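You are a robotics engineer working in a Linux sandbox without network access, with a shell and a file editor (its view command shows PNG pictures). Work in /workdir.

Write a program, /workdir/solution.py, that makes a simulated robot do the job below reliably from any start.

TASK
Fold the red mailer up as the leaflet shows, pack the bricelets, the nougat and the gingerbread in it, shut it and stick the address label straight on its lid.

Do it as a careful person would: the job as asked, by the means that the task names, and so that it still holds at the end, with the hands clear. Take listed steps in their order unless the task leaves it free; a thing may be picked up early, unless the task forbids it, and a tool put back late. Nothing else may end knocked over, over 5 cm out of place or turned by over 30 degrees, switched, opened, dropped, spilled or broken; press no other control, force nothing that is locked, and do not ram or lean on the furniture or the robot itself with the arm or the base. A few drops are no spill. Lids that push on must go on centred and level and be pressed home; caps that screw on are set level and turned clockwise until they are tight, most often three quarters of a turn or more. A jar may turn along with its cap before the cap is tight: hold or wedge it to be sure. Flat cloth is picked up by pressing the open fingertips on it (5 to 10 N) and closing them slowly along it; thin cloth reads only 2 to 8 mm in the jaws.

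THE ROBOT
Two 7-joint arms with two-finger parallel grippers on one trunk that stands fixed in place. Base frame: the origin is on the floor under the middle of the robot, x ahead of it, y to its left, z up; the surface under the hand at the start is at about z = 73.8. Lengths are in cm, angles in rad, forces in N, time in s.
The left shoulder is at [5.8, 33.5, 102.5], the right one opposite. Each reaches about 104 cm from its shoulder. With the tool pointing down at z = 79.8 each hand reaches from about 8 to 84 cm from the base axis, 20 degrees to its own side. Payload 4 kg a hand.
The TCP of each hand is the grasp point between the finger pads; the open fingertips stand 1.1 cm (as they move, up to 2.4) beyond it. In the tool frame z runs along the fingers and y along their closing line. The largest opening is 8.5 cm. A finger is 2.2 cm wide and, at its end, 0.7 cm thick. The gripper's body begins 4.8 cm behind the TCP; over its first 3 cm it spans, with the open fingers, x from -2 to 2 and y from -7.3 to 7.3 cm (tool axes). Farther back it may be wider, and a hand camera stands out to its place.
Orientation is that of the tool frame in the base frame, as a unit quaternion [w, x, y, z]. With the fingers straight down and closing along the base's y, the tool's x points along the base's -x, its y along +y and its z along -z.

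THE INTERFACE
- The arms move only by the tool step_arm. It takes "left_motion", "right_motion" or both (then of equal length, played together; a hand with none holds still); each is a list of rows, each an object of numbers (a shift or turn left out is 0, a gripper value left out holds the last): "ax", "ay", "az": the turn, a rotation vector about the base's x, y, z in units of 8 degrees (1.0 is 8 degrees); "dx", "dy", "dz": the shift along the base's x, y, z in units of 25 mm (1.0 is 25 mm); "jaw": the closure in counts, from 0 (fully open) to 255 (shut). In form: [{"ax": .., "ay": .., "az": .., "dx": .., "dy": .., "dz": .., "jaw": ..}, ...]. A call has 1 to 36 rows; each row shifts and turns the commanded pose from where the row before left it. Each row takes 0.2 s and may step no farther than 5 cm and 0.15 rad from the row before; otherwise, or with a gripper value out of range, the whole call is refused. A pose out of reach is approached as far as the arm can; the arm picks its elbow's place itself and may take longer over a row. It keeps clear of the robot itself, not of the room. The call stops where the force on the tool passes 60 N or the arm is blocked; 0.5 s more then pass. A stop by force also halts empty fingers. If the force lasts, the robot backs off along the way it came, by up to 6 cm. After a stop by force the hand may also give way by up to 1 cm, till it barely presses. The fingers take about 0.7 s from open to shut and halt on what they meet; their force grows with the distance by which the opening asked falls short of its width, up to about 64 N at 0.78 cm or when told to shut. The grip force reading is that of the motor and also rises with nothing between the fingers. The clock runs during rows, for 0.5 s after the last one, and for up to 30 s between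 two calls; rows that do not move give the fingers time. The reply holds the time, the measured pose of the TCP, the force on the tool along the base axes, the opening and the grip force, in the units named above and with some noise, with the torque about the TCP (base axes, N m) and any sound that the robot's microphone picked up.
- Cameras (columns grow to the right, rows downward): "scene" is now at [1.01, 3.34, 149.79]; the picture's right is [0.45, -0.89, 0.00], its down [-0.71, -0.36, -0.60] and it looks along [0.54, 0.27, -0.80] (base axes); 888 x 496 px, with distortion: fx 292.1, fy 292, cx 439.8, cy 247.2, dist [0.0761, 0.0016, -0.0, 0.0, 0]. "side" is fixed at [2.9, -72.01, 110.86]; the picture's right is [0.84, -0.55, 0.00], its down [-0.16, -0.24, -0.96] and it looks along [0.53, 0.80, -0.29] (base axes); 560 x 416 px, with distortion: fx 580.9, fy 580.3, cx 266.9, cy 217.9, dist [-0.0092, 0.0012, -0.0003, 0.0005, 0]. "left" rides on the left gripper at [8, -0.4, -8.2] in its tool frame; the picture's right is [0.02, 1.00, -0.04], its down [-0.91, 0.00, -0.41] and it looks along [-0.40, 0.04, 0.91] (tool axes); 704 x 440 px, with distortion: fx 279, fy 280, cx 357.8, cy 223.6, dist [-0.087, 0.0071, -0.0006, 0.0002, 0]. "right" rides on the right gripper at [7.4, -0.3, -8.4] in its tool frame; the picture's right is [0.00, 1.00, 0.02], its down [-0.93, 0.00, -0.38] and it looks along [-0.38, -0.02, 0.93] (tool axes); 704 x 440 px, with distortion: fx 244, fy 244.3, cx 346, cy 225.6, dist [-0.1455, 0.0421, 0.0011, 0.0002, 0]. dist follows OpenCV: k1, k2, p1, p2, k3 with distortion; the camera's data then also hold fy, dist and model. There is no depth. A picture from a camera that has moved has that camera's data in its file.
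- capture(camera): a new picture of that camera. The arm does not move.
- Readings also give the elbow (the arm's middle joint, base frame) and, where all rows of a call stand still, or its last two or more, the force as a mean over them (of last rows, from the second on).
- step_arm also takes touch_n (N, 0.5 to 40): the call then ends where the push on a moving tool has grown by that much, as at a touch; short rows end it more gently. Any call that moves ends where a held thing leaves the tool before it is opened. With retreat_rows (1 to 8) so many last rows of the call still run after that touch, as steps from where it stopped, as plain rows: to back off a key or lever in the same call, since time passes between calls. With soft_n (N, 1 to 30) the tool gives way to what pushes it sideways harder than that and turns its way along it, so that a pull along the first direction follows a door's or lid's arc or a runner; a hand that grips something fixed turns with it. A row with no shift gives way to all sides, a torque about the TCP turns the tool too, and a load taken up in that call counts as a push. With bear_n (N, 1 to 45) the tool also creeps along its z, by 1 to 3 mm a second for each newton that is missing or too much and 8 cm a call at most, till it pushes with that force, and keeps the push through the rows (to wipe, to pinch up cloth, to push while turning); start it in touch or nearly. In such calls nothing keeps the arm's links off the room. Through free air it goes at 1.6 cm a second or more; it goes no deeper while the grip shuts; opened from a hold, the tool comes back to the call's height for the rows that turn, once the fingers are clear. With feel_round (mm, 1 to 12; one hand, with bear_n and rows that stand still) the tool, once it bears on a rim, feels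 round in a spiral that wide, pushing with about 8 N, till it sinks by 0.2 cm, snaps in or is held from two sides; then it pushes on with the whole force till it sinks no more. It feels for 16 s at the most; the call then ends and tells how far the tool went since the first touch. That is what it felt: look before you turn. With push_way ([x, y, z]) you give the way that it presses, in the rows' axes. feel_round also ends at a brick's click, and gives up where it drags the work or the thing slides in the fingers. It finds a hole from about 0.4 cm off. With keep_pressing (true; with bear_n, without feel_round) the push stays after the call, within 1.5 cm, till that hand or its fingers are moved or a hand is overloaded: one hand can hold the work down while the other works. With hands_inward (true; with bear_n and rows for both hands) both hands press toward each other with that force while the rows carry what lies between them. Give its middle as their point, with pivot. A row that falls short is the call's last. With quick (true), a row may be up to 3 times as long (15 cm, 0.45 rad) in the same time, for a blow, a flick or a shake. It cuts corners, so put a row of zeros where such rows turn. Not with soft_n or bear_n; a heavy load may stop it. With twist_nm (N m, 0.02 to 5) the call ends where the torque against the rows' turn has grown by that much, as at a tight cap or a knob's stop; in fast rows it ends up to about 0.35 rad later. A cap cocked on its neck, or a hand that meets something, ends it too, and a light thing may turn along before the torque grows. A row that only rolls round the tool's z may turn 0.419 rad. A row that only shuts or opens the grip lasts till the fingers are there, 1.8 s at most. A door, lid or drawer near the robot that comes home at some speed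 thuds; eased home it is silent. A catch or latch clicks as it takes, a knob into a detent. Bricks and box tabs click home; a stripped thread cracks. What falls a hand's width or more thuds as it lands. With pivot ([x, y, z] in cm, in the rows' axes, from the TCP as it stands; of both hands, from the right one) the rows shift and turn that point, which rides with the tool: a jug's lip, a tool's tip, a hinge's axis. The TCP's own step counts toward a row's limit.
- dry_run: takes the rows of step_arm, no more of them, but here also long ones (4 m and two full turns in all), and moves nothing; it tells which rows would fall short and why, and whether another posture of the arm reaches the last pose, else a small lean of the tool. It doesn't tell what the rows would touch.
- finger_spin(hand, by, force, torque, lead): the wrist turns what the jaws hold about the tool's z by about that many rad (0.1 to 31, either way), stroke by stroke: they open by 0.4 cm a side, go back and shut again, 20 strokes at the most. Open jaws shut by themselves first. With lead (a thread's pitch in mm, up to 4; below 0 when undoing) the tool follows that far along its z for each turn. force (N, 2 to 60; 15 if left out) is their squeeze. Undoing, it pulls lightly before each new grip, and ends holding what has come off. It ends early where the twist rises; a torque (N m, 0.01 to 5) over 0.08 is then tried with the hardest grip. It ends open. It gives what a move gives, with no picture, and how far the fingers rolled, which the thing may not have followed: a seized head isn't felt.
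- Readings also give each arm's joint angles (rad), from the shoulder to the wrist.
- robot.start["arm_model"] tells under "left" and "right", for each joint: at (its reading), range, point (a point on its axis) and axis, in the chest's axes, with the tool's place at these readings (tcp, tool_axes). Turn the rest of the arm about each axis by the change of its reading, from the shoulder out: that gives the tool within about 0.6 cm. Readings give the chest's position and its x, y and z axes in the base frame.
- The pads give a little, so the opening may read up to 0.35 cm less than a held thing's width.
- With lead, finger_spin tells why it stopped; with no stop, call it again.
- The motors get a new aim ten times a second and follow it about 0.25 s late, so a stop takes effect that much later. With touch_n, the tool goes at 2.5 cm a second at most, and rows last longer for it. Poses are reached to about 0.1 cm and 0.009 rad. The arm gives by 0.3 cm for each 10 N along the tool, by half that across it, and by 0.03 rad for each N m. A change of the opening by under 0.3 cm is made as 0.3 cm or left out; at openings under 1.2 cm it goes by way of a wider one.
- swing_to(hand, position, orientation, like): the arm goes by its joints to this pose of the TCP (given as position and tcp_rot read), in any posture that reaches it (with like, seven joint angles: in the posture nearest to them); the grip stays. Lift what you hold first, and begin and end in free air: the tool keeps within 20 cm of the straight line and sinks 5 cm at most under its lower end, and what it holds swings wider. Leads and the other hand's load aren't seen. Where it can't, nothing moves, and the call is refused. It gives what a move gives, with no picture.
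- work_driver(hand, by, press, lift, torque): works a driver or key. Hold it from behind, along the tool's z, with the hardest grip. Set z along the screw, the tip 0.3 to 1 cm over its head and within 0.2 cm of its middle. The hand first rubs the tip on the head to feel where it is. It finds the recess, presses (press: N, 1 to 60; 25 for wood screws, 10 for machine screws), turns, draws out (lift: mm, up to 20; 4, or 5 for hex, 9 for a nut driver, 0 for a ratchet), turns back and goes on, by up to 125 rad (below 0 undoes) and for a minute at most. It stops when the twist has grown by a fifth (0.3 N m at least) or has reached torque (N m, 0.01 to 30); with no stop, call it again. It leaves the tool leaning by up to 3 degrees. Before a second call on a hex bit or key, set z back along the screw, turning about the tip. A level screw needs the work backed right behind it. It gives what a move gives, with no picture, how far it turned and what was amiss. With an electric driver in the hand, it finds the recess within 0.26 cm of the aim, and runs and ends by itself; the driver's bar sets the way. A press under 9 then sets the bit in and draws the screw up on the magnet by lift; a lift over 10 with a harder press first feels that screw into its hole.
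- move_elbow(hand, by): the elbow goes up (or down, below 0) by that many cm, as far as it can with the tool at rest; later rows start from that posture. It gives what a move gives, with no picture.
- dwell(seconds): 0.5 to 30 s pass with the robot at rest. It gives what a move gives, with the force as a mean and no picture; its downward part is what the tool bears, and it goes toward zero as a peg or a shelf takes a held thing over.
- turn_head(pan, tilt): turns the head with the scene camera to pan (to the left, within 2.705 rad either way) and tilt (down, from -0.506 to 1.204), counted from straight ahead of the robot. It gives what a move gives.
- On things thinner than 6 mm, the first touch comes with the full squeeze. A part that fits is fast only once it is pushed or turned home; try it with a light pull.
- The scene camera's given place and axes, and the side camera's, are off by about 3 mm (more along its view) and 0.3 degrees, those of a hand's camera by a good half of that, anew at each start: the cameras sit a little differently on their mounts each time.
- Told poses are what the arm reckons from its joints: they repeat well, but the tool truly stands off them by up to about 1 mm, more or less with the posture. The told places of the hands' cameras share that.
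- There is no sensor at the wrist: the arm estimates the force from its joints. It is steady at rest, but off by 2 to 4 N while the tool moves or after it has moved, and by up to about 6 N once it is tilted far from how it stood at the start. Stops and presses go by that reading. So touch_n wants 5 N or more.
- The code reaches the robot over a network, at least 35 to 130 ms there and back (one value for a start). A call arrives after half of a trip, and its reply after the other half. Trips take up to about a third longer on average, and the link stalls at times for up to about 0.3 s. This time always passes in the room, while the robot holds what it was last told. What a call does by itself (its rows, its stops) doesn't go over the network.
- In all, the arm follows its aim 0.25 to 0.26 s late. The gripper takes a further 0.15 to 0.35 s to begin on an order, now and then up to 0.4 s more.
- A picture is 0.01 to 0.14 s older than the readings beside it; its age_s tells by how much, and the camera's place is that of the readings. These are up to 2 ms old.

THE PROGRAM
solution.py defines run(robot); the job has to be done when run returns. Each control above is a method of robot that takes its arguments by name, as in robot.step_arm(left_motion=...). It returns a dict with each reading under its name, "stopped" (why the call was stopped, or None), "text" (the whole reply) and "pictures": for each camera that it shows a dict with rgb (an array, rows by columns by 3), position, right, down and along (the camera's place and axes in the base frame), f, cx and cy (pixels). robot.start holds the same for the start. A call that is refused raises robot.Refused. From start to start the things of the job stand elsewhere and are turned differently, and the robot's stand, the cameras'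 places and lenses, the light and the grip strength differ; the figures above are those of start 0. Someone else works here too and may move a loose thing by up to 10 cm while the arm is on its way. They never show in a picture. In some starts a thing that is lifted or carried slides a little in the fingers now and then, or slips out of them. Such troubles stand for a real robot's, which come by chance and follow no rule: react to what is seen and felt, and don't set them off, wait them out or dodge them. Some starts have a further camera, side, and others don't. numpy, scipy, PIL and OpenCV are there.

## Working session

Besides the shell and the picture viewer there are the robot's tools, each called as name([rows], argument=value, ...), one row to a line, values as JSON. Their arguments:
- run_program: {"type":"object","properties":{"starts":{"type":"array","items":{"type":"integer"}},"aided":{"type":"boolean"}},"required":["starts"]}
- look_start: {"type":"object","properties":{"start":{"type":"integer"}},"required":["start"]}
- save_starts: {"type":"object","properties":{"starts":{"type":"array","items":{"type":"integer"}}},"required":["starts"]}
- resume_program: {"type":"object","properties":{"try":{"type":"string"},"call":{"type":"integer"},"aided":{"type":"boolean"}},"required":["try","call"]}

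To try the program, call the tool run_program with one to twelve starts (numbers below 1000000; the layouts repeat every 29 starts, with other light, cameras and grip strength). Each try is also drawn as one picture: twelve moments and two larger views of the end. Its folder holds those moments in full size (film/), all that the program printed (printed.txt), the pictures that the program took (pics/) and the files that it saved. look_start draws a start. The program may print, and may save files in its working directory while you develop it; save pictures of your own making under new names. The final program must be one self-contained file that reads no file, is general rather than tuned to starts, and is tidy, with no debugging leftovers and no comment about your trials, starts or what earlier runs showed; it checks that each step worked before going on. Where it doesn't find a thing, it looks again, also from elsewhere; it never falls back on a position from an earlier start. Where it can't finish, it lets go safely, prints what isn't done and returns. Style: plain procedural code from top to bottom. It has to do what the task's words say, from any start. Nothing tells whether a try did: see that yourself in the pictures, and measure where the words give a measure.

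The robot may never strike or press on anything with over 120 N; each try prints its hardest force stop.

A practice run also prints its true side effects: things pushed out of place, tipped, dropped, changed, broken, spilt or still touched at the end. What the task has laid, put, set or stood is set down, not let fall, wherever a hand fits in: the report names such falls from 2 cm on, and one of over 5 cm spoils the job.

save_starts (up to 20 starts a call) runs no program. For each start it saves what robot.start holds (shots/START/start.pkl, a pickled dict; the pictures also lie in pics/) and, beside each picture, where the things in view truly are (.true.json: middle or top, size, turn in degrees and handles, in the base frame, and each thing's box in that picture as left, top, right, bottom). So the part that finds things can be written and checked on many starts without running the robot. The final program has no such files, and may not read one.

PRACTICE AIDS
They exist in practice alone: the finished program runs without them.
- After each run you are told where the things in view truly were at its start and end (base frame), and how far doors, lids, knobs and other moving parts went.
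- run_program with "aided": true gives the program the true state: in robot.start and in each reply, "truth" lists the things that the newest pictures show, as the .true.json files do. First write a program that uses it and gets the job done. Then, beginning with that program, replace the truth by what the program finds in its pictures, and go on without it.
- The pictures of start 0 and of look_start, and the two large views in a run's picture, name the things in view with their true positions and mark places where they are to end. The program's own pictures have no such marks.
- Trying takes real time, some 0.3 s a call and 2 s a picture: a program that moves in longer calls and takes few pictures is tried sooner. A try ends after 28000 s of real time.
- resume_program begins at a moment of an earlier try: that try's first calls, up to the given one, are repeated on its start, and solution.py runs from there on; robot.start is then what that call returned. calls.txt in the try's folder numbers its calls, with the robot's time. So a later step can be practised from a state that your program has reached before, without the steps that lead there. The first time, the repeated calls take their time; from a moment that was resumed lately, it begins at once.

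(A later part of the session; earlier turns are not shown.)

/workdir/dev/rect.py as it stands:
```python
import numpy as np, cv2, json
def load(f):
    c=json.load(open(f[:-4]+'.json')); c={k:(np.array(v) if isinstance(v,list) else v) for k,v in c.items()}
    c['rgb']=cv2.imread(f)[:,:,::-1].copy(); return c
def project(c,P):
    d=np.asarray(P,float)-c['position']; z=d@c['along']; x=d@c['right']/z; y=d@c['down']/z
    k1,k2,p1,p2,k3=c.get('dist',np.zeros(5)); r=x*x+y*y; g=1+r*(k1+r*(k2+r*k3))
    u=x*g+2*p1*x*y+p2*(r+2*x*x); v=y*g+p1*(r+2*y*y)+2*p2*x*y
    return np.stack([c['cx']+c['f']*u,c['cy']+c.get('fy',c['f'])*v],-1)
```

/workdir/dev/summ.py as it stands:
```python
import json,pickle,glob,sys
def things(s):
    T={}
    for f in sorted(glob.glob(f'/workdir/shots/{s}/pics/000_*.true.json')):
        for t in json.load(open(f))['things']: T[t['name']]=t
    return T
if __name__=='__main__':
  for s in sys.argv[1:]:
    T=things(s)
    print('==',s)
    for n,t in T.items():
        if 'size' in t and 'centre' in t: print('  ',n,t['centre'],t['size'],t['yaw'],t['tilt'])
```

```bash
cd /workdir && cat src/f_fold.py src/g_lid.py
```

```text
# ---------------------------------------------------------------- front and back walls

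OPEN_BOX = {"back": 4, "lid": 5, "tuck": 3}


def pinching(side):
    return 0.08 < gap(side) < 0.5


def slide_blank():
    """Pushes the flat blank by its edges, with the fingertips' narrow sides, until it lies square over the table's edge."""
    def pushing(places, height, away):
        paths = {side: [] for side in SIDES}
        for place in places:
            work_at(place)
            for side, (point, outward) in spots.items():
                paths[side].append(at(point + (1.1 + away) * outward + height * UP, down(-90 * outward[0], -0.07 * outward[0])))
        return paths

    for _ in range(8):
        goal, spots = next_push(state.box)
        if goal is None:
            return
        way = way_to(goal, state.box)
        move(pushing(way[:1], 9, 0.8))
        move(pushing(way[:1], 1, 0.8))
        if locate() < 0.6:
            move(pushing(way[:1], -0.25, 0.8), step=0.5)
            move(pushing(way, -0.25, -0.15), step=0.4)
            move(pushing(way[-1:], 0.3, 0.6), step=0.5)
        move({side: [here(side, (0, 0, 9))] for side in SIDES})
        locate(others=[{}] + way[2::2])
    raise Trouble("the blank does not follow the hands")


def press_floor():
    """Slides the blank over the table's edge and sets the nearer hand's open fingertips firmly on its floor."""
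    locate()
    for _ in range(3):
        slide_blank()
        side = LEFT if state.box["y"] > 0 else RIGHT
        go(side, *[at((side * 3.8, 2.5, z), down(0), OPEN) for z in (8, 0.6)])
        if locate() < 0.7:
            press(side, 18)
            return side
        go(side, here(side, (0, 0, 8)))
    raise Trouble("the blank does not stay in place")


def wall_grip(side):
    return down(-side * 90, side * 0.45)


def pinch_front(side, opening, lead):
    """Takes the front wall from above and stands it upright; it may lean outward by the lead."""
    tool = wall_grip(side)
    go(side, at((side * 7.5, -5.85 - lead, 9.5), tool, opening), at((side * 5, -5.85 - lead, 4.3), tool, opening))
    for first in (opening, 2, 2):
        go(side, *[at((side * 5, -5.85 - lead * g / opening, 4.3), tool, g) for g in span(first, 0, 1)])
        wait(0.5)
        if pinching(side) and np.linalg.norm(force(side)) < 9:
            state.box["front"] = 90
            return True
    leave_front(side)
    return False


def leave_front(side):
    go(side, here(side, opening=4))
    go(side, here(side, (side * 3, 0, 8)))


def hook_front(side, angle):
    """Gets a fingertip under the front wall at that angle, creases the wall past upright and takes hold of it."""
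    tool, u = down(180, side * 0.1, -0.35), side * 6
    below = [at((u, -13.6, -2.9), tool), at((u, -13, -3.1), tool)] if angle == 0 else []
    arc = [(a, np.interp(a, [0, 30], [6.1, 5.6])) for a in span(angle, 128, 6)]
    go(side, at((u + side * 12, -8, 14), tool), at((u + side * 5, -14, 9), tool), at((u, -15.2, 2), tool), *below)
    go(side, *[at((u, -6.89 - r * cos(a) - 0.1 * sin(a), r * sin(a) - 0.36), tool) for a, r in arc], step=1)
    go(side, at((u, -11, 4.5), tool), at((u, -12, 9.5), tool))
    return pinch_front(side, OPEN, 2.15)


def raise_front():
    side = state.holder = -press_floor()
    for _ in range(3):
        if hook_front(side, 0):
            return
        locate({"front": 20}, SIDES, ({"front": 0}, {"front": 60}))
    raise Trouble("the front wall did not come up")


def crease_back():
    """Swings the floor over the pinned lid, far enough for the back wall to stay up, and slides the box to its place."""
    side = state.holder

    def swung(angle, radius=11.8):
        wall = np.interp(angle, [90, 150], [90, 115])
        point = (side * 5, 5.85 - radius * cos(angle) - 4.2 * cos(wall), 0.1 + radius * sin(angle) + 4.2 * sin(wall))
        return at(point, turn(X, 90 - wall) @ wall_grip(side))

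    go(-side, here(-side, (0, 0, 3)))
    pull = np.clip(state.overhang["x"] - 41, 0, 8)
    state.box.update(zip("xyz", placed(state.overhang, (0, -pull, 0))), yaw=state.overhang["yaw"])
    work_at(state.box)
    go(side, swung(0, 11.7), step=1)
    pin = down(side * 90, -side * 0.55, -0.15)
    go(-side, at((-side * 6, 29, 4), pin), at((-side * 6, 29, 1), pin))
    press(-side, 22)
    go(side, *[swung(a) for a in span(0, 150, 6)])
    go(side, *[swung(a) for a in span(150, 90, 8)])
    go(-side, here(-side, (0, 0, 3)), at((-side * 18, 24, 14), pin), at((-side * 30, 16, 22), down(180)))
    go(side, *[swung(a, np.interp(a, [0, 20], [11.7, 12])) for a in span(90, 0, 6)])
    creases = {"back": 12, "lid": 5, "tuck": 3}
    locate(creases, others=({"back": 56}, {"back": 20}))
    if not pinching(side) or state.box["back"] < 40:
        raise Trouble("the back wall did not stay up")
    work_at(state.bench)
    go(side, swung(0, 11.7), step=1)
    state.box.update(state.bench)
    locate(creases)


def set_back():
    """Presses the back wall nearly flat onto the floor, so that it springs back no farther than upright."""
    side = state.holder

    def pushing(angle):
        radius = np.interp(angle, [60, 90, 120], [13, 12, 6.3])
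        lean = np.interp(angle, [125, 145], [0.8, 0.2])
        point = (side * np.interp(angle, [90, 145], [9.5, 4.5]), 6.95 + radius * cos(angle), 0.2 + radius * sin(angle))
        return at(point, down(180, side * lean, 0.2))

    pin, tool = down(180, -side * 0.25), down(180, side * 0.8)
    go(-side, at((-side * 22, 1, 8), pin), at((-side * 20.5, 1, 0.6), pin))
    press(-side, 18)
    leave_front(side)
    go(side, at((side * 21, -3, 13), tool), at((side * 21, 17, 9), tool), pushing(state.box["back"] - 17))
    go(side, *[pushing(a) for a in span(state.box["back"] - 17, 161, 6)], step=1.5)
    for _ in range(8):
        wait(2.5)
        if fingertips(side)[2] < 2.6:
            break
    go(side, *[pushing(a) for a in span(161, 70, 5)], step=1.5)
    go(side, at((side * 21, 11, 12), tool), at((side * 21, -3, 13), tool))
    go(-side, at((-side * 20.5, 1, 3), pin), *[at((-side * 18.5, 1.2, z), down(180), OPEN) for z in (3, 0.6)])
    press(-side, 22)
    for _ in range(3):
        locate({**OPEN_BOX, "front": 8, "back": 8}, [side], ({"front": 42, "back": 90}, {"front": 42, "back": 60}))
        if hook_front(side, 20):
            return go(-side, here(-side, (0, 0, 8)))
    raise Trouble("the front wall could not be taken again")


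# ---------------------------------------------------------------- the double side walls

def fold_ears(side):
    """Sweeps both ears of a side well past square, so that they spring back to about square."""
    def behind(end, angle, tool, height, radius=4.0):
        along, normal = vec(side * cos(angle), -end * sin(angle), 0), vec(side * sin(angle), end * cos(angle), 0)
        finger = 0.1 + 1.1 * abs(normal @ tool[:, 0]) + 0.9 * abs(normal @ tool[:, 1])
        return vec(side * 9.07, end * 5.85, height) + radius * along + finger * normal

    def under_wing(angle):
        return down(180, side * np.interp(angle, [60, 125], [1.2, 0.8]), np.interp(angle, [60, 125], [0, -0.45]))

    tool = under_wing(0)
    start = behind(1, 0, tool, 2.3) + vec(side * 0.5, 2.7, 0)
    go(side, at(start - 8 * tool[:, 2] + 12 * UP, tool), at(start - 5 * tool[:, 2], tool), at(start, tool))
    go(side, *[at(behind(1, a, under_wing(a), 2, np.interp(a, [0, 60], [4.5, 4])), under_wing(a))
               for a in span(0, 162, 12)], step=1)
    wait(2)
    tool = under_wing(150)
    go(side, *[at(behind(1, a, tool, 2), tool) for a in span(162, 75, 12)], at((side * 13, 0, 3), tool), step=1.5)
    tool = down(180, side * 0.35)
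    start = behind(-1, -10, tool, 3)
    go(side, at((side * 14, -1, 10), tool), at(start + 7 * UP, tool), at(start, tool))
    go(side, *[at(behind(-1, a, tool, 3), tool) for a in span(0, 162, 12)], step=1)
    wait(2)
    go(side, *[at(behind(-1, a, tool, 3), tool) for a in span(162, 70, 12)], at((side * 14, -3, 10), tool), step=1.5)
    state.box.update({("front ear", side): 88, ("back ear", side): 85})


def stand_back_wall(side):
    """Nudges the back wall upright, or its ear would hold the side wall's top up."""
    tool, pushing = down(180, side * 0.8), down(180, side * 0.8, 0.25)
    aside = at((side * 24, 2, 13), tool)
    go(side, aside)
    for v in (6.4, 5.4, None):
        locate({**OPEN_BOX, "back": 10}, [side])
        if state.box["back"] > 86 or v is None:
            return
        go(side, at((side * 21, 15.5, 12), tool), at((side * 9.5, 15.5, 12), tool))
        go(side, at((side * 9.5, v, 12), pushing), step=1)
        go(side, at((side * 9.5, 10, 12), pushing), step=0.3)
        go(side, at((side * 21, 12, 13), tool), aside)


def raise_flap(side, first):
    """Tips the box to get a fingertip under the side flap's end, and lifts the flap upright."""
    roll, pivot, lean = (12, 15.5, 20) if first else (14, 9.4, 0)
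    tool, pivot, foot = down(180, side * 0.42), vec(-side * pivot, 0, 0), vec(0, -5.85, 0.1)
    rest = state.aim[-side]

    def held(tip, wall):
        tipping, leaning = turn(Y, -side * tip), turn(X, wall)
        tcp = pivot + tipping @ (foot + leaning @ (local(state.box, rest[0]) - foot) - pivot)
        return placed(state.box, tcp), state.axes @ tipping @ leaning @ state.axes.T @ rest[1], 0

    def hook(angle, tip=0, shift=(0, 0, 0)):
        end = pivot + turn(Y, -side * tip) @ (vec(side * (9.3 + 14.55 * cos(angle)), -1.5, 14.55 * sin(angle)) - pivot)
        return at(end + 2.6 * tool[:, 2] + 1.35 * side * np.sign(tool[0, 1]) * tool[:, 1] + shift, tool)

    move({-side: [held(roll, 0)], side: [hook(-3, roll, (side * 1.5, 0, 8))]})
    go(side, hook(-3, roll, (side * 1.5, 0, 0)))
    go(side, hook(-3, roll), step=1)
    parts = span(0, 1, 0.15)
    move({-side: [held(roll * (1 - f), lean * min(1, 3 * f)) for f in parts],
          side: [hook(38 * f, roll * (1 - f)) for f in parts]}, step=1)
    go(side, *[hook(a) for a in span(38, 88, 4)])
    go(-side, rest)
    locate({("outer", side): 8}, [-side], ({("outer", side): 88}, {("outer", side): 45}, {("outer", side): 0}))
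    return state.box["outer", side] > 70


def astride(side, height, opening):
    """The jaws over a side wall, with the outer finger against it."""
    return at((side * 9.5, -1.5, height), down(180), opening, side * np.sign(down(180)[0, 1]))


def roll_in(side):
    """One finger backs the outer wall while the other rolls the inner wall over the ears."""
    tool = down(180, side * 0.42)

    def over(angle, opening):
        radius = np.interp(angle, [0, 90], [4.3, 4.6])
        finger = 0.1 + max(0, 0.7 * cos(angle + 23), 1.35 * cos(angle + 23) - 0.5 * sin(angle + 23))
        u = 9.3 - 0.5 * sin(angle / 2) - radius * sin(angle) + finger * cos(angle)
        z = 7.3 + 0.5 * cos(angle / 2) + radius * cos(angle) + finger * sin(angle)
        return at((side * u, -1.5, z), tool, opening, -side * np.sign(tool[0, 1]))

    go(side, *[over(0, g) for g in span(0, 6.8, 0.5)])
    go(side, *[over(a, 6.8) for a in span(0, 90, 6)])
    go(side, astride(side, 5.2, 4.9), astride(side, 4.5, 4), step=0.15, turn_step=0.04)


def clamp_side(side):
    """Squeezes the double wall until its tabs have scraped over the floor to their slots, and lets go with a downward drag."""
    go(side, *[astride(side, 4.3, g) for g in span(3.5, 2.1, 0.35)])
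    for _ in range(8):
        go(side, astride(side, 2.6, 2), astride(side, 2.6, 1.8))
        go(side, (*astride(side, 2.6, 0.7)[:2], 0))
        for _ in range(3):
            wait(1.5)
            if gap(side) < 0.82:
                go(side, here(side, (0, 0, -0.6)), step=0.3)
                go(side, here(side, opening=0.5))
                return go(side, at((side * 9.1, -1.5, 2.1), down(180), 3))
        go(side, at((side * 9.1, -1.5, 2.6), down(180), 2.5))


def lock_side(side):
    """Presses the double wall's top down until both tabs click home."""
    tool, clicks = down(180), state.clicks
    for _ in range(3):
        clamp_side(side)
        go(side, at((side * 9.1, -1.5, 8.6), tool, 3))
        go(side, at((side * 9, -1.5, 8.2), tool))
        for height in span(7.1, 5.9, 0.3):
            if state.clicks < clicks + 2 and force(side)[2] < 36:
                go(side, at((side * 9, -1.5, height), tool), step=0.3)
        go(side, at((side * 9, -1.5, 9), tool), at((side * 9, -1.5, 10), tool, 5))
        if state.clicks >= clicks + 2:
            return go(side, at((side * 12, -5, 13), tool, 4), at((side * 22, -5, 14), tool, 4))
        go(side, at((side * 9, -1.5, 4.5), tool, 5))
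    raise Trouble("a side wall's tabs did not click home")


def build_side(side, first):
    """Builds one double wall while the other hand holds the front wall."""
    for _ in range(3):
        fold_ears(side)
        stand_back_wall(side)
        if raise_flap(side, first):
            break
        go(side, here(side, (side * 3, -2, 8)))
    else:
        raise Trouble("the side flap did not come up")
    roll_in(side)
    lock_side(side)
    state.box.update({(name, side): 90 for name in ("outer", "top", "inner", "front ear", "back ear")})
    locate(OPEN_BOX, [side])


def first_side():
    build_side(-state.holder, True)


def second_side():
    side = state.holder
    leave_front(side)
    go(side, at((side * 24, -6, 16), down(180)))
    for opening, lead in ((4, 0.35), (6, 1.0), (OPEN, 2.15)):
        state.box["front"] = 86
        locate({**OPEN_BOX, "front": 4}, [-side])
        if pinch_front(-side, opening, lead):
            break
    else:
        raise Trouble("the front wall could not be taken")
    locate(OPEN_BOX, [side])
    build_side(side, False)
    leave_front(-side)
    move({s: [at((s * 24, -6, 16), down(180)), home(s)] for s in SIDES})
    for s in SIDES:
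        swing_home(s)
    state.box["front"] = 89
    locate(OPEN_BOX)


# ---------------------------------------------------------------- the lid

FINGERTIPS = np.array([(i * x, j * y, z) for i in (-1, 1) for j in (-1, 1) for x, y, z in ((1.1, 0.7, 0), (0.7, 1.35, -0.5))])


def lid_end(lean, back=84):
    """The middle of the crease between lid and tuck, with the lid leaning forward from upright."""
    return vec(0, 5.85 + 7.2 * cos(back) - 11.4 * sin(lean), 0.1 + 7.2 * sin(back) + 11.4 * cos(lean))


def on_tuck(side, lean=-2.5, tuck=0.0, opening=0.0, radius=3.6):
    """The jaws over the tuck's end, with the tuck leaning forward from upright."""
    point = lid_end(lean) + vec(side * (2.24 + 0.35 * radius), -radius * sin(tuck), radius * cos(tuck))
    return at(point, turn(X, tuck) @ down(-side * 90, side * 0.35), opening)


def fold_wing(side):
    """One hand steadies the lid by its tuck; the other folds a wing far enough in for it to pass the side wall."""
    def tool(angle):
        return down(180, side * 0.45, np.interp(angle, [60, 165], [0, -0.4]))

    def behind(angle):
        normal = vec(side * sin(angle), cos(angle), 0)
        finger = 0.1 + np.max(-FINGERTIPS @ tool(angle).T @ normal)
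        return at(vec(side * (8.5 + 4.6 * cos(angle)), 6.9 - 4.6 * sin(angle), 13.8) + finger * normal, tool(angle))

    creases = {**OPEN_BOX, ("wing", side): 20}
    move({-side: [at((-side * 20, 0, 26), down(180, -side * 0.35), 5)], side: [at((side * 22, 2, 18), tool(0))]})
    for _ in range(3):
        locate(creases, [side])
        go(-side, on_tuck(-side, opening=5, radius=9), on_tuck(-side, opening=5))
        go(-side, *[on_tuck(-side, opening=g) for g in span(5, 0, 1)])
        wait(0.5)
        if pinching(-side):
            break
        go(-side, on_tuck(-side, opening=5, radius=9))
    else:
        raise Trouble("the tuck could not be taken")
    for farthest in (170, 174, 178):
        go(side, at((side * 19, 10.5, 15), tool(0)), *[behind(a) for a in span(-25, farthest, 12)])
        wait(3)
        go(side, *[behind(a) for a in span(farthest, 80, 10)], at((side * 20, 0, 17), tool(0)))
        locate(creases, [side], ({("wing", side): 95}, {("wing", side): 10}))
        if state.box["wing", side] > 87:
            return
    raise Trouble("a wing did not stay folded")


def fold_wings():
    side = state.holder
    go(RIGHT, home(RIGHT))
    swing_home(RIGHT)
    fold_wing(side)
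    go(-side, on_tuck(-side, opening=4))
    go(-side, on_tuck(-side, opening=4, radius=9), at((-side * 22, 2, 26), down(180, -side * 0.35)))
    fold_wing(-side)


def side_view(side):
    """Where a hand's camera sees the lid from the side."""
    return at((side * 24, 1, 12), down(side * 90, side * 0.4), OPEN)


def fold_tuck():
    """The hand that is still on the tuck turns it down while the other holds the box by its side wall."""
    side, tool = state.holder, down(180, 0, -0.25)
    u = -side * 9.08
    go(-side, at((-side * 16, -4, 14), tool, 3), at((u, -4.5, 10), tool, 3), at((u, -3.6, 5.3), tool, 3))
    go(-side, at((u, -3.6, 5.3), tool))
    go(side, *[on_tuck(side, -2.5 - 17.5 * f, 75 * f) for f in span(0, 1, 0.1)])
    wait(3)
    go(side, *[on_tuck(side, -20 + 16 * f, 75 - 25 * f) for f in span(0, 1, 0.2)])
    go(side, on_tuck(side, -4, 50, 4))
    go(side, on_tuck(side, -4, 50, 4, 9))
    go(-side, at((u, -3.6, 5.3), tool, 3))
    go(-side, at((u, -4.5, 10), tool, 3), at((-side * 22, -3, 12), tool, 3))
    go(side, at((side * 6, 2, 28), down(-side * 90, side * 0.35), 4), at((side * 26, 0, 28), down(-side * 120), 4))
    swing_home(side)
    move({s: [side_view(s)] for s in SIDES})
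    locate({**OPEN_BOX, "tuck": 15}, SIDES, ({"tuck": 54}, {"tuck": 10}))
    if state.box["tuck"] < 35:
        raise Trouble("the tuck did not stay folded")


def tuck_in(side):
    """Jaws astride the lid's end curl the tuck in behind the front wall, while the other hand backs the box."""
    def touching(point, pitch, opening, finger):
        tool = turn(X, pitch) @ down(side * 90, side * 0.4)
        return at(point + vec(side * 1.8, -0.4 * sin(pitch), 0.4 * cos(pitch)), tool, opening, finger * np.sign(tool[1, 1]))

    def spanning(lean, fold, radius, pitch, opening=None, away=0.0):
        tuck = lean + fold
        away += 0.1 + max(0, 0.7 * cos(tuck - pitch), 1.35 * cos(tuck - pitch) - 0.5 * sin(tuck - pitch))
        point = lid_end(lean, 88) + radius * vec(0, -sin(tuck), cos(tuck)) + away * vec(0, cos(tuck), sin(tuck))
        return touching(point, pitch, opening or radius * sin(fold) / cos(lean - pitch) + 0.2, -1)

    def on_lid(lean, pitch, opening):
        point = lid_end(lean, 88) + 3.3 * vec(0, sin(lean), -cos(lean)) + 0.1 * vec(0, cos(lean), sin(lean))
        return touching(point, pitch, opening, 1)

    lean, fold = np.clip(state.box["back"] + state.box["lid"] - 90, -10, 50), state.box["tuck"]
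    backing = down(0, -side * 0.15, 0.1)
    move({side: [at((side * 20, 6, 28), down(side * 90, side * 0.4), OPEN), spanning(lean, 47 - lean, 2.5, 0, OPEN, 5)],
          -side: [at((-side * 24, 8, 14), down(-side * 45), OPEN), at((-side * 24, 12, 12), down(0), OPEN)]})
    go(side, *[spanning(lean + (50 - lean) * f, fold + (66 - fold) * f, 2 + 0.8 * f, 0, OPEN) for f in span(0, 1, 0.1)])
    go(-side, at((-side * 18, 11, 6), backing, OPEN), at((0, 10.5, 5), backing, OPEN))
    go(-side, at((0, 7, 5), backing, OPEN), step=1)
    go(side, *[spanning(50 + 2 * f, 66 + 44 * f, 2.8 + 0.8 * f, 17 * f) for f in span(0, 1, 0.08)])
    go(side, *[spanning(52 + 16 * f, 110 - 6 * f, 3.6 - 0.4 * f, 17 + 10 * f) for f in span(0, 1, 0.2)])
    go(side, on_lid(69, 20, 4.3))
    go(-side, at((0, 11, 8), backing, OPEN), at((-side * 18, 11, 18), backing, OPEN))
    go(side, on_lid(69, 15, 4.6), on_lid(70, 0, 6.5), on_lid(72, 0, OPEN), step=0.5, turn_step=0.06)
    go(side, *[on_lid(a, 0, OPEN) for a in span(72, 93, 2)], touch_n=10)
    go(side, here(side, (side * 3, 0, 9)))


def shut_lid():
    for _ in range(3):
        tuck_in(state.holder)
        move({side: [side_view(side)] for side in SIDES})
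        locate({"front": 3, "back": 3, "lid": 10, "tuck": 10}, SIDES,
               ({"back": 90, "lid": 90, "tuck": 90}, {"back": 88, "lid": 45, "tuck": 60}))
        if state.box["back"] + state.box["lid"] > 172:
            return
    raise Trouble("the lid did not stay shut")
```

```bash
cd /workdir && cat src/h_label.py src/y_run.py src/z_dev.py dev/mk dev/lg dev/ed.py dev/h.py
```

```text
# ---------------------------------------------------------------- the label

LABEL_SPOT = vec(2, -BAND / 2, 7.35)
LABEL_GRIP = vec(-2.8, -3.05, 0)
HOVER = 9.5


def level_tool(heading, pitch=0.0):
    """Tool axes with the jaws one above the other, pointing that far from +v toward +u."""
    return frame((sin(heading) * cos(pitch), cos(heading) * cos(pitch), -sin(pitch)), (cos(heading), -sin(heading), 0))


def peel_label():
    """Pinches the label's overhanging corner, no harder than needed, and peels it off the feeder."""
    swing_home(LEFT)
    state.label = look_round(spot_label, "label")
    work_at({**state.label, "yaw": -90})
    go(LEFT, at((0, 3, 9), down(180), OPEN))
    seen = measure_label(look(LEFT), state.label)
    if seen["fit"] > 0.6:
        state.label = seen
    go(LEFT, at((-8, -6, 12), down(180), 2))
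    work_at(state.label)
    for state.heading in sorted(span(50, 90, 2), key=lambda heading: abs(heading - 70)):
        tool = level_tool(state.heading)
        if leeway(LEFT, at(LABEL_GRIP - 2.5 * tool[:, 2], tool)) > 7:
            break
    swing(LEFT, at(LABEL_GRIP - 6 * tool[:, 2] + 8 * UP, tool, 2))
    go(LEFT, at(LABEL_GRIP - 5 * tool[:, 2], tool, 2))
    go(LEFT, at(LABEL_GRIP, tool, 2), step=1)
    for state.pinch in (0.27, 0.2, 0.13, 0):
        go(LEFT, at(LABEL_GRIP, tool, 1.3))
        go(LEFT, at(LABEL_GRIP, tool, state.pinch))
        if grip_force(LEFT) > 10:
            break
    shifts = (0, 0.1, 1), (0.3, 0.5, 2.5), (0.8, 1, 4), (1.5, 2, 6), (1.5, 2, 9)
    go(LEFT, *[at(LABEL_GRIP + shift, tool, state.pinch) for shift in shifts], step=0.6)


def laying(ahead, height, pitch):
    """The left hand with the label over its place."""
    point = LABEL_GRIP + ahead * level_tool(state.heading)[:, 2] + height * UP
    return at(point, level_tool(state.heading, pitch), state.pinch)


def label_spot(height=0.0):
    return shifted(state.box, LABEL_SPOT + height * UP, length=state.label["length"], width=state.label["width"])


def take_label():
    """Brings the label over the lid and squares it there by sight."""
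    go_home()
    swing_home(RIGHT)
    locate()
    for _ in range(3):
        peel_label()
        aim, goal = label_spot(), label_spot(HOVER - 0.8)
        work_at(aim)
        move({LEFT: [laying(0, HOVER, -4)], RIGHT: [at((-1, 2, HOVER + 8), down(90), OPEN)]})
        for _ in range(3):
            go(LEFT, laying(0, HOVER, -4), step=1)
            wait(1)
            seen = measure_label(look("scene", RIGHT), goal)
            if seen["fit"] < 0.35:
                break
            aim.update({key: aim[key] + goal[key] - seen[key] for key in ("x", "y", "yaw")})
            work_at(aim)
            if abs(goal["yaw"] - seen["yaw"]) < 3 and apart(goal, seen) < 1:
                return
        move({LEFT: [laying(-8, HOVER, 0)], RIGHT: [home(RIGHT)]})
    raise Trouble("the label could not be brought over the lid")


def lay_label():
    """Lays the label down from its far end, pins it with the other hand, and presses it on all over."""
    tool = down(90)
    move({LEFT: [laying(2, 6.5, 11)], RIGHT: [at((8, 3, 13), tool, OPEN)]})
    go(LEFT, laying(2, 5, 11), laying(1, 3.3, 20), laying(0.3, 1.7, 29), step=0.4)
    go(RIGHT, at((6, 3, 7), tool, 3.5), at((1.5, 1.3, 2.7), tool, 3.5))
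    go(RIGHT, at((1.5, 1.3, -0.4), tool, 3.5), step=0.4)
    wait(1)
    go(LEFT, here(LEFT, (0, 0, 0.6), 1.5))
    go(LEFT, here(LEFT, -4 * level_tool(state.heading)[:, 2]), step=0.2)
    go(LEFT, here(LEFT, (-9, 1, 5)))
    for opening in (4.4, 7.2, 1.5):
        for u in (0, -2, -4, 2, 4):
            above, on = [at((u, BAND / 2, z), tool, opening) for z in (1.6, -0.4)]
            go(RIGHT, here(RIGHT, (0, 0, 2)), above, on, on, step=1)
    go(RIGHT, here(RIGHT, (0, 0, 3)), at((-2, 4, 15), tool, OPEN))
    locate()
    seen = measure_label(look("scene", RIGHT), label_spot())
    go(RIGHT, home(RIGHT))
    if seen["fit"] < 0.5 or abs(seen["yaw"] - state.box["yaw"]) > 8:
        raise Trouble("the label does not lie straight on the lid")


# ---------------------------------------------------------------- the job

def let_go():
    """Opens both hands and lifts them clear."""
    for side in SIDES:
        try:
            state.aim[side] = (*pose(side), gap(side))
            go(side, here(side, opening=min(gap(side) + 2, OPEN)))
            go(side, here(side, (0, 0, max(3, state.table + 25 - pose(side)[0][2]))), step=2)
        except (Trouble, state.robot.Refused) as trouble:
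            print(f"The {HAND[side]} hand could not be lifted clear: {trouble}")


def run(robot):
    state.robot, state.readings, state.mounts, state.aim, state.widths = robot, dict(robot.start), {}, {}, {}
    state.table, state.origin, state.axes, state.clicks, state.borne = 73.8, np.zeros(3), np.eye(3), 0, 0
    steps = [
        ("find the things", survey),
        ("make room", make_room),
        ("raise the front wall", raise_front),
        ("raise the back wall", crease_back),
        ("set the back wall upright", set_back),
        ("build the first side", first_side),
        ("build the second side", second_side),
        ("pack the bricelets", pack, "bricelets"),
        ("pack the nougat", pack, "nougat"),
        ("pack the gingerbread", pack, "gingerbread"),
        ("fold the wings", fold_wings),
        ("fold the tuck", fold_tuck),
        ("shut the lid", shut_lid),
        ("take the label", take_label),
        ("stick the label on", lay_label),
    ]
    for number, (_, step, *arguments) in enumerate(steps):
        try:
            step(*arguments)
        except (Trouble, robot.Refused) as trouble:
            let_go()
            print(f"Stopped: {trouble}. Not done: " + ", ".join(entry[0] for entry in steps[number:]) + ".")
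            return
    let_go()
    print("The mailer is folded, packed, shut and labelled.")


# ================================================================ development wrapper (not part of the final file)
import sys as _sys, pickle as _pk, base64 as _b64, traceback as _tb, zlib as _z
_D = dict(n=0, T={}, step=0, sph={})
np.set_printoptions(precision=2, suppress=True, linewidth=200)
def _log(*a):
    with open('log.txt', 'a') as f: print(*a, file=f)
def _short(n): return ''.join(w[0] for w in n.split()) if ' ' in n else n
def _v(a, k=1): return '(' + ' '.join(f'{x:.{k}f}' for x in a) + ')'
class _Proxy:
    def __init__(s, r): s.r = r; s.start = r.start; s.Refused = r.Refused
    def __getattr__(s, name):
        def call(**kw):
            f = _sys._getframe(1)
            while f.f_code.co_name in ('move', 'go', 'wait', 'swing', 'look', '<listcomp>', '<lambda>'): f = f.f_back
            _D['n'] += 1
            try: r = getattr(s.r, name)(**kw)
            except Exception as e: _log('!REFUSED', name, f.f_code.co_name, f.f_lineno, e); raise
            for t in r.get('truth', []) or []: _D['T'][t['name'].replace('red mailer ', '')] = dict(t, n=_D['n'])
            if name == 'capture':
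                _D['sph'][_D['n']] = robot_spheres(); _pk.dump(_D['sph'], open('spheres.pkl', 'wb')); return r
            state.readings.update(r); _D['moved'] = _D['n']
            hs = [k for k in SIDES if HAND[k] + '_motion' in kw or kw.get('hand') == HAND[k]] or SIDES
            _log(f"#{_D['n']} {f.f_code.co_name}:{f.f_lineno}", *[f"{HAND[k][0].upper()}{_v(fingertips(k))} g{gap(k):.2f}/{r[HAND[k]+'_grip_force']:.1f} F{_v(state.axes.T @ r[HAND[k]+'_contact_force'], 0)}" for k in hs], _truth(_D['n']))
            with open('joints.txt', 'a') as o: print(_D['n'], f.f_code.co_name, *r['left_joint angles'], *r['right_joint angles'], file=o)
            if r['stopped']: _log('!STOP', r['stopped'][:100])
            for l in r['text'].split('\n'):
                if l != 'taken' and not l.startswith(('t:', 'left_', 'right_', 'chest', 'head pan', 'stopped in row')) and 'joints allow' not in l:
                    _log('!TEXT', l[:250], *([r['left_joint angles'], r['right_joint angles']] if 'reach' in l else []))
            return r
        return call
def _truth(since):
    m = _D['T'].get('red mailer')
    if not m or m['n'] < since: return ''
    return f"| {_v(state.axes.T @ (vec(*m['centre']) - state.origin))} {wrap(m['yaw'] - bearing(state.axes[:, 0])):.0f} t{m['tilt']} " + ' '.join(f"{_short(n)}={t['now']:.0f}" for n, t in sorted(_D['T'].items()) if 'now' in t and abs(t['now']) > 1.5 and t['n'] >= since)
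def _show(p, keys=None): return ' '.join(f"{k if isinstance(k, str) else k[0] + str(k[1])}={p[k]:.{2 if k in ('x','y','z','fit','width') else 1}f}" for k in (keys or p) if k in p and (keys or p[k]))
def _wrap(name, after):
    f = globals()[name]
    def g(*a, **k):
        r = f(*a, **k); after(r, *a, **k); return r
    globals()[name] = g
def _thing(n, p, off=0):
    t = _D['T'].get(n)
    return f"| err {_v(placed(p, (0, off, 0)) - t['centre'])} {wrap(p['yaw'] - t['yaw'], 180):.1f} {t['size']} t{t['tilt']}" if t and t['n'] > _D.get('moved', 0) else ''
_wrap('locate', lambda r, creases=None, *a, **k: _log('=box', _show(state.box, ['x', 'y', 'yaw', *(creases or {}), 'fit']), _truth(_D.get('moved', 0))))
_wrap('measure_carton', lambda r, n, *a: _log('=' + n, _show(r), _thing(n, r)))
_wrap('measure_label', lambda r, *a, **k: _log('=label', _show(r), _thing('address label', r, BAND / 2)))
_wrap('find_edge', lambda r, *a: _log('=edge', _show(r)))
_wrap('calibrate', lambda r: _log('=cal', _show(state.box, ['x', 'y', 'z', 'yaw', 'fit']), (_D['T'].get('red mailer') or {}).get('centre')))
_wrap('choose_places', lambda r: _log('=places', _show(state.overhang), _show(state.bench)))
_wrap('match_outline', lambda r, v, c, sh, *a: r['fit'] <= 0.6 and sh is mailer and _log('!lowfit', _show(r)))
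def _step(name):
    f = globals()[name]
    def g(*a):
        if _sys._getframe(1).f_code.co_name != 'run': return f(*a)
        i = _D['step']; _D['step'] += 1
        if i < _FROM or i > _TO: return
        if i == _FROM and _STATE:
            d = _pk.loads(_z.decompress(_b64.b64decode(_STATE))); _D['n'] = d.pop('n'); d['readings'].update(state.readings); vars(state).update(d)
        d = {k: v for k, v in vars(state).items() if k != 'robot'}; d['readings'] = {k: v for k, v in d['readings'].items() if k not in ('pictures', 'truth')}
        _pk.dump(dict(d, n=_D['n']), open(f'state{i}.pkl', 'wb'))
        _log(f"STEP {i} {name} {a} call {_D['n']} t {state.readings['t']}", state.readings['left_joint angles'], state.readings['right_joint angles'])
        try: f(*a)
        except Exception: _log('!FAIL', _tb.format_exc()[-700:]); raise
    globals()[name] = g
for _n in _STEPS: _step(_n)
_run = run
def run(robot):
    _run(_Proxy(robot))
#!/usr/bin/env python3
"""dev/mk [final | TO | TRY FROM [TO]] : builds solution.py"""
import sys,glob,re,base64,zlib,pickle
a=sys.argv[1:]; s=''.join(open(f).read() for f in sorted(glob.glob('/workdir/src/[a-y]_*.py')) if not(a==['final'] and '/x_' in f))
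if a!=['final']:
    st,fr,to=None,0,99
    if len(a)==1: to=int(a[0])
    elif a:
        fr=int(a[1]); to=int(a[2]) if len(a)>2 else 99; d=glob.glob(f'/workdir/runs/{a[0]}')[0]; b=open(f'{d}/state{fr}.pkl','rb').read(); st=base64.b64encode(zlib.compress(b)); print('resume',d.split('/')[-1],'call',pickle.loads(b)['n'])
    names=list(dict.fromkeys(re.findall(r'^        \("[^"]+", (\w+)',open('/workdir/src/y_run.py').read(),re.M)))
    s+=f'\n_STATE={st!r}\n_FROM,_TO,_STEPS={fr},{to},{names}\n'+open('/workdir/src/z_dev.py').read()
open('/workdir/solution.py','w').write(s); compile(s,'solution.py','exec')
#!/bin/bash
# dev/lg RUN START STEP [pattern] : log of that step (ALL=1: from that step on)
f=$(ls -d /workdir/runs/*$1_start$2)/log.txt
if [ -n "$ALL" ]; then e='$'; else e="/^STEP $(($3+1)) /"; fi
sed -n "/^STEP $3 /,${e}p" $f | grep -v '^  \|^$\|Traceback\|let_go' | grep -E "${4:-.}" | sed -E 's/\[[-0-9., ]{40,}\]//g; s/ t0 / /; s/-0([ )])/0\1/g' | cut -c1-${W:-165}
def sub(f,*pairs):
    import glob
    f=glob.glob(f'/workdir/src/{f}_*.py')[0] if len(f)==1 else f
    s=open(f).read()
    for a,b in pairs:
        assert a in s,(f,a)
        s=s.replace(a,b)
    open(f,'w').write(s)
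def put(f,name,text):
    """replace the top-level function `name` by text"""
    import glob,re
    f=glob.glob(f'/workdir/src/{f}_*.py')[0]; s=open(f).read()
    m=re.search(r'^def '+name+r'\(.*?(?=^[^\s)]|\Z)',s,re.M|re.S); assert m,name
    open(f,'w').write(s[:m.start()]+(text.strip('\n')+'\n\n\n' if text.strip() else '')+s[m.end():])
"""offline harness"""
import sys,glob,pickle,time,json; sys.path.insert(0,'/workdir/dev')
import numpy as np
np.set_printoptions(precision=2,suppress=True,linewidth=200)
for f in sorted(glob.glob('/workdir/src/[a-y]_*.py')): exec(compile(open(f).read(),f,'exec'),globals())
from summ import things
import rect
def startviews(s):
    d=pickle.load(open(f'/workdir/shots/{s}/start.pkl','rb')); state.readings=dict(d); state.mounts={}; state.table=73.8
    return {n:dict(p,name=n,rgb=np.asarray(p['rgb'],np.float32),spheres=robot_spheres()) for n,p in d['pictures'].items()}
def fileview(f):
    c=rect.load(f); return dict(c,name=f.split('_')[-1][:-4],rgb=c['rgb'].astype(np.float32),spheres=np.array([[0,0,-100,1.]]))
def draw(view,polys,scale=2,crop=True,col=(0,255,0),pad=30):
    eye,ax=camera_pose(view,state.mounts); c=dict(view,position=eye,right=ax[:,0],down=ax[:,1],along=ax[:,2])
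    im=cv2.resize(view['rgb'].astype(np.uint8),None,fx=scale,fy=scale,interpolation=cv2.INTER_CUBIC); Q=[]
    for p in polys:
        P=np.vstack([np.linspace(a,b,8) for a,b in zip(p,np.roll(p,-1,0))]); d=(P-eye)@ax; P=P[d[:,2]>0.45*np.linalg.norm(d,axis=1)]
        if len(P)<2: continue
        q=(rect.project(c,P)+0.5)*scale-0.5; Q.append(q)
        cv2.polylines(im,[(q*8).astype(np.int32)],False,col,1,cv2.LINE_AA,3)
    if crop and Q:
        Q=np.vstack(Q); a=np.maximum(Q.min(0)-pad*scale,0).astype(int); b=(Q.max(0)+pad*scale).astype(int); im=im[a[1]:b[1],a[0]:b[0]]
    return im
def sheet(ims,out,cols=3,w=600):
    ims=[cv2.resize(m,None,fx=w/max(m.shape[:2]),fy=w/max(m.shape[:2]),interpolation=cv2.INTER_AREA) for m in ims if m.size]
    h=max(m.shape[0] for m in ims); W=np.zeros((h*((len(ims)+cols-1)//cols),w*cols+2,3),np.uint8)
    for i,m in enumerate(ims): W[h*(i//cols):h*(i//cols)+m.shape[0],w*(i%cols):w*(i%cols)+m.shape[1]]=m
    cv2.imwrite(out,W[:,:,::-1])
def show(p): return ' '.join(f"{k if isinstance(k,str) else k[0]+str(k[1])}={v:.2f}" for k,v in p.items())
def picof(run,call):
    """picture file of a capture call"""
    d=glob.glob(f'/workdir/runs/{run}')[0]
    caps=[int(l.split()[0]) for l in open(f'{d}/calls.txt') if l.strip().endswith('capture')]
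    fs=[f for f in sorted(glob.glob(f'{d}/pics/*.png')) if not f.split('/')[-1].startswith('000')]
    return fs[caps.index(call)-len(caps)]
def callview(run,call):
    v=fileview(picof(run,call)); v['spheres']=pickle.load(open(f'/workdir/runs/{run}/spheres.pkl','rb'))[call]; return v
def loadstate(run,n):
    d=pickle.load(open(f'/workdir/runs/{run}/state{n}.pkl','rb')); vars(state).update(d)
```

```bash
cd /workdir && cat dev/fake.py dev/fake2.py; ls runs | tail -20
```

```text
"""Kinematics-only stand-in for the robot: python3 dev/fake.py start [file]"""
import numpy as np, pickle, sys, json, runpy, os
sys.path.insert(0,'/workdir/dev')
from scipy.spatial.transform import Rotation as Rot
from summ import things
def rod(a,t):
    K=np.array([[0,-a[2],a[1]],[a[2],0,-a[0]],[-a[1],a[0],0]]); return np.eye(3)+np.sin(t)*K+(1-np.cos(t))*K@K
class Arm:
    def __init__(s,m,chest):
        s.at=np.array(m['at']); s.lim=np.array(m['range']); s.pt=np.array(m['point'])+chest; s.ax=np.array(m['axis']); s.ax/=np.linalg.norm(s.ax,axis=1)[:,None]
        s.tcp=np.array(m['tcp'])+chest; s.R0=Rot.from_matrix(np.array(m['tool_axes']).T).as_matrix(); s.q=s.at.copy()
    def fk(s,q):
        R=np.eye(3); t=np.zeros(3); P=[];A=[]
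        for i in range(7):
            P.append(R@s.pt[i]+t); A.append(R@s.ax[i]); Ri=rod(s.ax[i],q[i]-s.at[i]); t=t+R@(s.pt[i]-Ri@s.pt[i]); R=R@Ri
        return R@s.tcp+t,R@s.R0,np.array(P),np.array(A)
    def ik(s,p,R,q=None,n=40):
        q=(s.q if q is None else q).copy()
        for it in range(n):
            p0,R0,P,A=s.fk(q); e=np.r_[(p-p0)/30,Rot.from_matrix(R@R0.T).as_rotvec()]
            if np.linalg.norm(e)<1e-4: break
            J=np.vstack([np.cross(A,p0-P).T/30,A.T]); free=np.ones(7)
            for k in range(3):
                Jf=J*free; dq=Jf.T@np.linalg.solve(Jf@Jf.T+1e-3*np.eye(6),e)
                bad=((q<=s.lim[:,0]+1e-6)&(dq<0))|((q>=s.lim[:,1]-1e-6)&(dq>0))
                if not bad.any(): break
                free[bad]=0
            q=np.clip(q+dq*min(1,0.3/max(1e-9,abs(dq).max())),s.lim[:,0],s.lim[:,1])
        return q,np.linalg.norm(e[:3])*30,np.linalg.norm(e[3:])
def segdist(a,b,c,d):
    t=np.linspace(0,1,12)[:,None]; return np.linalg.norm((a+(b-a)*t)[:,None]-(c+(d-c)*t)[None],axis=2).min()
from scipy.spatial import cKDTree
from functools import lru_cache
def boxpts(x,y,z,d=0.8):
    g=np.stack(np.meshgrid(*[np.linspace(a,b,int(abs(b-a)/d)+2) for a,b in (x,y,z)],indexing='ij'),-1); m=np.ones(g.shape[:3],bool); m[1:-1,1:-1,1:-1]=False
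    return g[m]
def tube(a,b,r,d=1.2):
    a=np.array(a,float);b=np.array(b,float); n=(b-a)/np.linalg.norm(b-a); e=np.cross(n,[0.3,0.5,0.81]); e/=np.linalg.norm(e); f=np.cross(n,e)
    t=np.linspace(0,6.283,int(6.3*r/d)+1)[:-1,None]
    return (np.linspace(a,b,int(np.linalg.norm(b-a)/d)+2)[:,None]+r*(np.cos(t)*e+np.sin(t)*f)).reshape(-1,3)
@lru_cache(None)
def handpts(g):
    t=1.1+np.sqrt(5.75**2-(3.7-(8.54-g)/2)**2)-4.4; y=g/2; k=g/8.5
    a=np.array([y+2.3,t-4.9]); b=np.array([5.6+1.1*min(1,2*k),-6.3-2.3*k]); c=np.array([y+0.7,t-4.4]); e=np.array([1.3,-7.7])
    F=[boxpts((-1.1,1.1),(y,y+0.7),(t-3.75,t),0.5),boxpts((-.7,.7),(y+.7,y+1.35),(t-3.75,t-0.5),0.5),boxpts((-1.4,1.4),(y,y+2.9),(t-5.3,t-4.1))]
    for w in np.linspace(0,1,7):
        p=a+(b-a)*w; F.append(tube((-1.8,*p),(1.8,*p),0.7,0.8)); p=c+(e-c)*w; F.append(tube((-2,*p),(2,*p),0.6,0.8))
    F=np.vstack(F)
    return np.vstack([F,F*[1,-1,1],boxpts((-1.5,1.5),(-2.3,2.3),(-7,-4.8)),boxpts((-1.5,1.5),(-4.2,4.2),(-10.3,-7)),tube((0,0,-10.3),(0,0,-16),3.8),tube((0,0,-16),(0,0,-35),4.6),
      boxpts((-5.7,-3),(-2,2),(-12.3,-8.4)),boxpts((6.5,10.3),(-1.5,1.5),(-11.6,-8.3)),boxpts((3.8,7),(-.6,.6),(-12.8,-10.5)),boxpts((3.8,9),(-4.6,4.6),(-18,-14))])
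class Fake:
    class Refused(Exception): pass
    def __init__(s,n):
        s.start=pickle.load(open(f'/workdir/shots/{n}/start.pkl','rb')); s.T=things(n); s.start['truth']=list(s.T.values())
        s.arm={h:Arm(s.start['arm_model'][h],np.array(s.start['chest position'])) for h in ('left','right')}
        s.cmd={h:a.fk(a.q)[:2] for h,a in s.arm.items()}; s.gap={'left':8.51,'right':8.51}; s.t=0; s.n=0
    def reply(s,text=''):
        r=dict(stopped=None,text=text or 'taken',t=round(s.t,1),truth=s.start['truth'],pictures={})
        for h,a in s.arm.items():
            p,R,P,A=a.fk(a.q); q=Rot.from_matrix(R).as_quat()
            r.update({h+'_position':list(p),h+'_tcp_rot':[q[3],*q[:3]],h+'_contact_force':[0,0,0],h+'_torque':[0,0,0],h+'_finger_gap':s.gap[h],h+'_grip_force':0,h+'_joint angles':np.round(a.q,3).tolist(),h+'_elbow':list(P[3])})
        return r
    def clear(s):
        L=[]
        for h,a in s.arm.items():
            p,R,P,A=a.fk(a.q); L.append(np.vstack([p+handpts(round(s.gap[h]*2)/2)@R.T,tube(P[1],P[3],4.8,2.5),tube(P[3],P[5],4.6,2.5)]))
        s.pts=L
        return cKDTree(L[0]).query(L[1],distance_upper_bound=4)[0].min()
    def step_arm(s,left_motion=None,right_motion=None,**kw):
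        M={h:m for h,m in (('left',left_motion),('right',right_motion)) if m}; s.n+=1; msg={}; cm=9
        for i in range(len(next(iter(M.values())))):
            for h,m in M.items():
                w=m[i]; p,R=s.cmd[h]; d=np.array([w.get(k,0) for k in ('dx','dy','dz')])*2.5; rv=np.radians([8*w.get(k,0) for k in ('ax','ay','az')])
                assert np.linalg.norm(d)<=5 and np.linalg.norm(rv)<=0.15
                s.cmd[h]=(p+d,Rot.from_rotvec(rv).as_matrix()@R); a=s.arm[h]; a.q,ep,er=a.ik(*s.cmd[h])
                if 'jaw' in w: s.gap[h]=8.51*(1-w['jaw']/255)
                if ep>0.2 or er>0.02: msg[h]=f'{h} short row {i} {ep:.1f}cm {er:.2f}rad q={np.round(a.q,2)}'
            c=s.clear()
            if c<2 and c<cm: cm=c; msg['c']=f'arms close {c:.1f} row {i}'
            s.t+=0.2
        s.t+=0.6
        s.nm=getattr(s,'nm',0)+bool(msg)
        if msg and s.nm<8: print('FAKE call',s.n,*msg.values())
        for h in msg:
            if h in s.arm: s.cmd[h]=s.arm[h].fk(s.arm[h].q)[:2]
        return s.reply()
    def dwell(s,seconds): s.t+=seconds; s.n+=1; return s.reply()
    def turn_head(s,pan,tilt): s.n+=1; return s.reply()
    def capture(s,camera): s.n+=1; return dict(stopped=None,text='taken',pictures={camera:s.start['pictures'].get(camera)})
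if __name__=='__main__':
    f=os.path.abspath(sys.argv[2] if len(sys.argv)>2 else '/workdir/solution.py'); os.makedirs('/tmp/fk',exist_ok=True); os.chdir('/tmp/fk')
    if os.path.exists('log.txt'): os.remove('log.txt')
    runpy.run_path(f)['run'](Fake(int(sys.argv[1])))
"""kinematics-only run of the whole program with stubbed seeing: python3 dev/fake2.py starts..."""
exec(open('/workdir/dev/h.py').read())
import fake
class F(fake.Fake):
    def reply(s,text=''):
        r=super().reply(text)
        for h in s.arm: r[h+'_grip_force']=10; r[h+'_finger_gap']=max(r[h+'_finger_gap'],s.mingap)
        return r
    def where(s):
        f=sys._getframe(2)
        while f.f_code.co_name in ('move','go','wait','swing'): f=f.f_back
        return f'{f.f_code.co_name}:{f.f_lineno}'
    def swing_to(s,hand,position,orientation,like=None):
        w,x,y,z=orientation; R=Rotation.from_quat([x,y,z,w]).as_matrix(); a=s.arm[hand]
        q,e,er=a.ik(vec(*position),R,np.array(like or [-1.24,1.19,-0.21,1.67,-0.91,1.6,-1.92]),100); a.q=q; s.cmd[hand]=a.fk(q)[:2]
        if e>0.2: print('   swing short',s.where(),e,q)
        return s.reply()
    def step_arm(s,left_motion=None,right_motion=None,**kw):
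        M={h:m for h,m in (('left',left_motion),('right',right_motion)) if m}; msg={}; cm=9; far=0; near=99
        for i in range(len(next(iter(M.values())))):
            for h,m in M.items():
                w=m[i]; p,R=s.cmd[h]; d=np.array([w[k] for k in ('dx','dy','dz')])*2.5; rv=np.radians([8*w[k] for k in ('ax','ay','az')])
                assert np.linalg.norm(d)<=5 and np.linalg.norm(rv)<=0.15,s.where()
                s.cmd[h]=(p+d,Rotation.from_rotvec(rv).as_matrix()@R); a=s.arm[h]; a.q,ep,er=a.ik(*s.cmd[h]); s.gap[h]=8.51*(1-w['jaw']/255)
                if ep>0.2 or er>0.02: msg[h]=f'{h} SHORT {ep:.1f}cm {er:.2f}rad q={np.round(a.q,2)}'
                elif h not in msg and (a.q[3]<0.3 or np.minimum(a.q-a.lim[:,0],a.lim[:,1]-a.q).min()<0.06): msg[h]=f'{h} marginal q={np.round(a.q,2)}'
            if i%3==0 or i==len(m)-1:
                c=s.clear()
                if c<1.5 and c<cm: cm=c; msg['c']=f'arms close {c:.1f}'
                P=local(s.feeder,np.vstack(s.pts)); P=P[(abs(P[:,0])<6)&(abs(P[:,1]-4.65)<5.9)]
                if len(P) and P[:,2].min()<0.3: msg['f']=f'FEEDER {P[:,2].min():.1f}'
                P=local(state.edge,np.vstack(s.pts))
                if ((P[:,1]>47+0.3*P[:,2])&(P[:,2]<30)&(abs(P[:,0])<28)).any(): msg['l']='LEAFLET'
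            s.t+=0.2
        s.t+=0.6
        if msg: print('  ',s.where(),*msg.values())
        r=s.reply()
        if kw.get('touch_n')==8: r['stopped']='stopped in row 28 x'
        return r
EDGE={0:(26.3,4),1:(37,4.5),2:(35.5,6),3:(29.6,4.5),4:(26.7,-5),5:(33.4,4),6:(44.7,-4.5),7:(39.3,3.5),8:(27.5,4.5),9:(41.8,-6.5),10:(44.5,3.5),11:(28.2,3.5)}
_roll,_bring,_aside,_cal=roll_in,bring,set_aside,calibrate
def P(n,**k):
    t=T[n]; return dict(x=t['centre'][0],y=t['centre'][1],z=t['foot_top_z'][0],yaw=t['yaw'],length=t['size'][0],width=t['size'][1],fit=1,**k)
def look(*c): return [None]*len(c)
def find_blank(v): return P('red mailer')
def find_edge(v,b): return state.edge
def spot_label(v): p=P('address label'); return {**p,**dict(zip('xyz',placed(p,(0,-BAND/2,0))))}
def measure_label(v,g,*a): return dict(g,fit=1)
def spot_carton(n,v): return C[n]
def measure_carton(n,v,g): return g
def match_outline(v,c,sh,g,*a): return dict(g,fit=1)
def calibrate(): _cal(); state.box=P('red mailer'); state.table=state.box['z']
def locate(creases=None,hands=(),others=({},),**k):
    state.box.update(others[0])
    for k in creases or {}: state.box.setdefault(k,0)
    f=sys._getframe(1)
    if f.f_code.co_name=='bring': state.box.update(f.f_locals['goal'])
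    if f.f_code.co_name=='stand_back_wall': state.box['back']=70 if f.f_locals['v']==6.4 else 84
    work_at(state.box); return 0
def roll_in(s): R.mingap=0.65; r=_roll(s); R.mingap=0.19; return r
def set_aside(n,spot): print('   aside',n,vec(spot['x']-C[n]['x'],spot['y']-C[n]['y']),spot['yaw']); C[n]=spot; _aside(n,spot)
import os
if os.path.exists('/workdir/dev/fake_more.py'): exec(open('/workdir/dev/fake_more.py').read())
for s in map(int,sys.argv[1:]):
    print('==',s); R=F(s); R.mingap=0.19; T=R.T; C={n:P(n) for n in CARTONS}; R.feeder=spot_label(0); m=P('red mailer')
    state.edge=dict(x=EDGE[s][0]-m['y']*np.tan(np.radians(EDGE[s][1])),y=m['y'],z=m['z'],yaw=EDGE[s][1]-90,fit=1)
    run(R); print('   ',show(state.overhang),'|',show(state.bench),'t',round(R.t),getattr(state,'heading',0))
054_start40
055_start31
056_start32
057_start32
058_start58
058_start59
058_start60
058_start62
058_start64
058_start66
058_start67
058_start69
059_start12
059_start13
059_start14
059_start15
059_start16
059_start17
059_start18
059_start67
```

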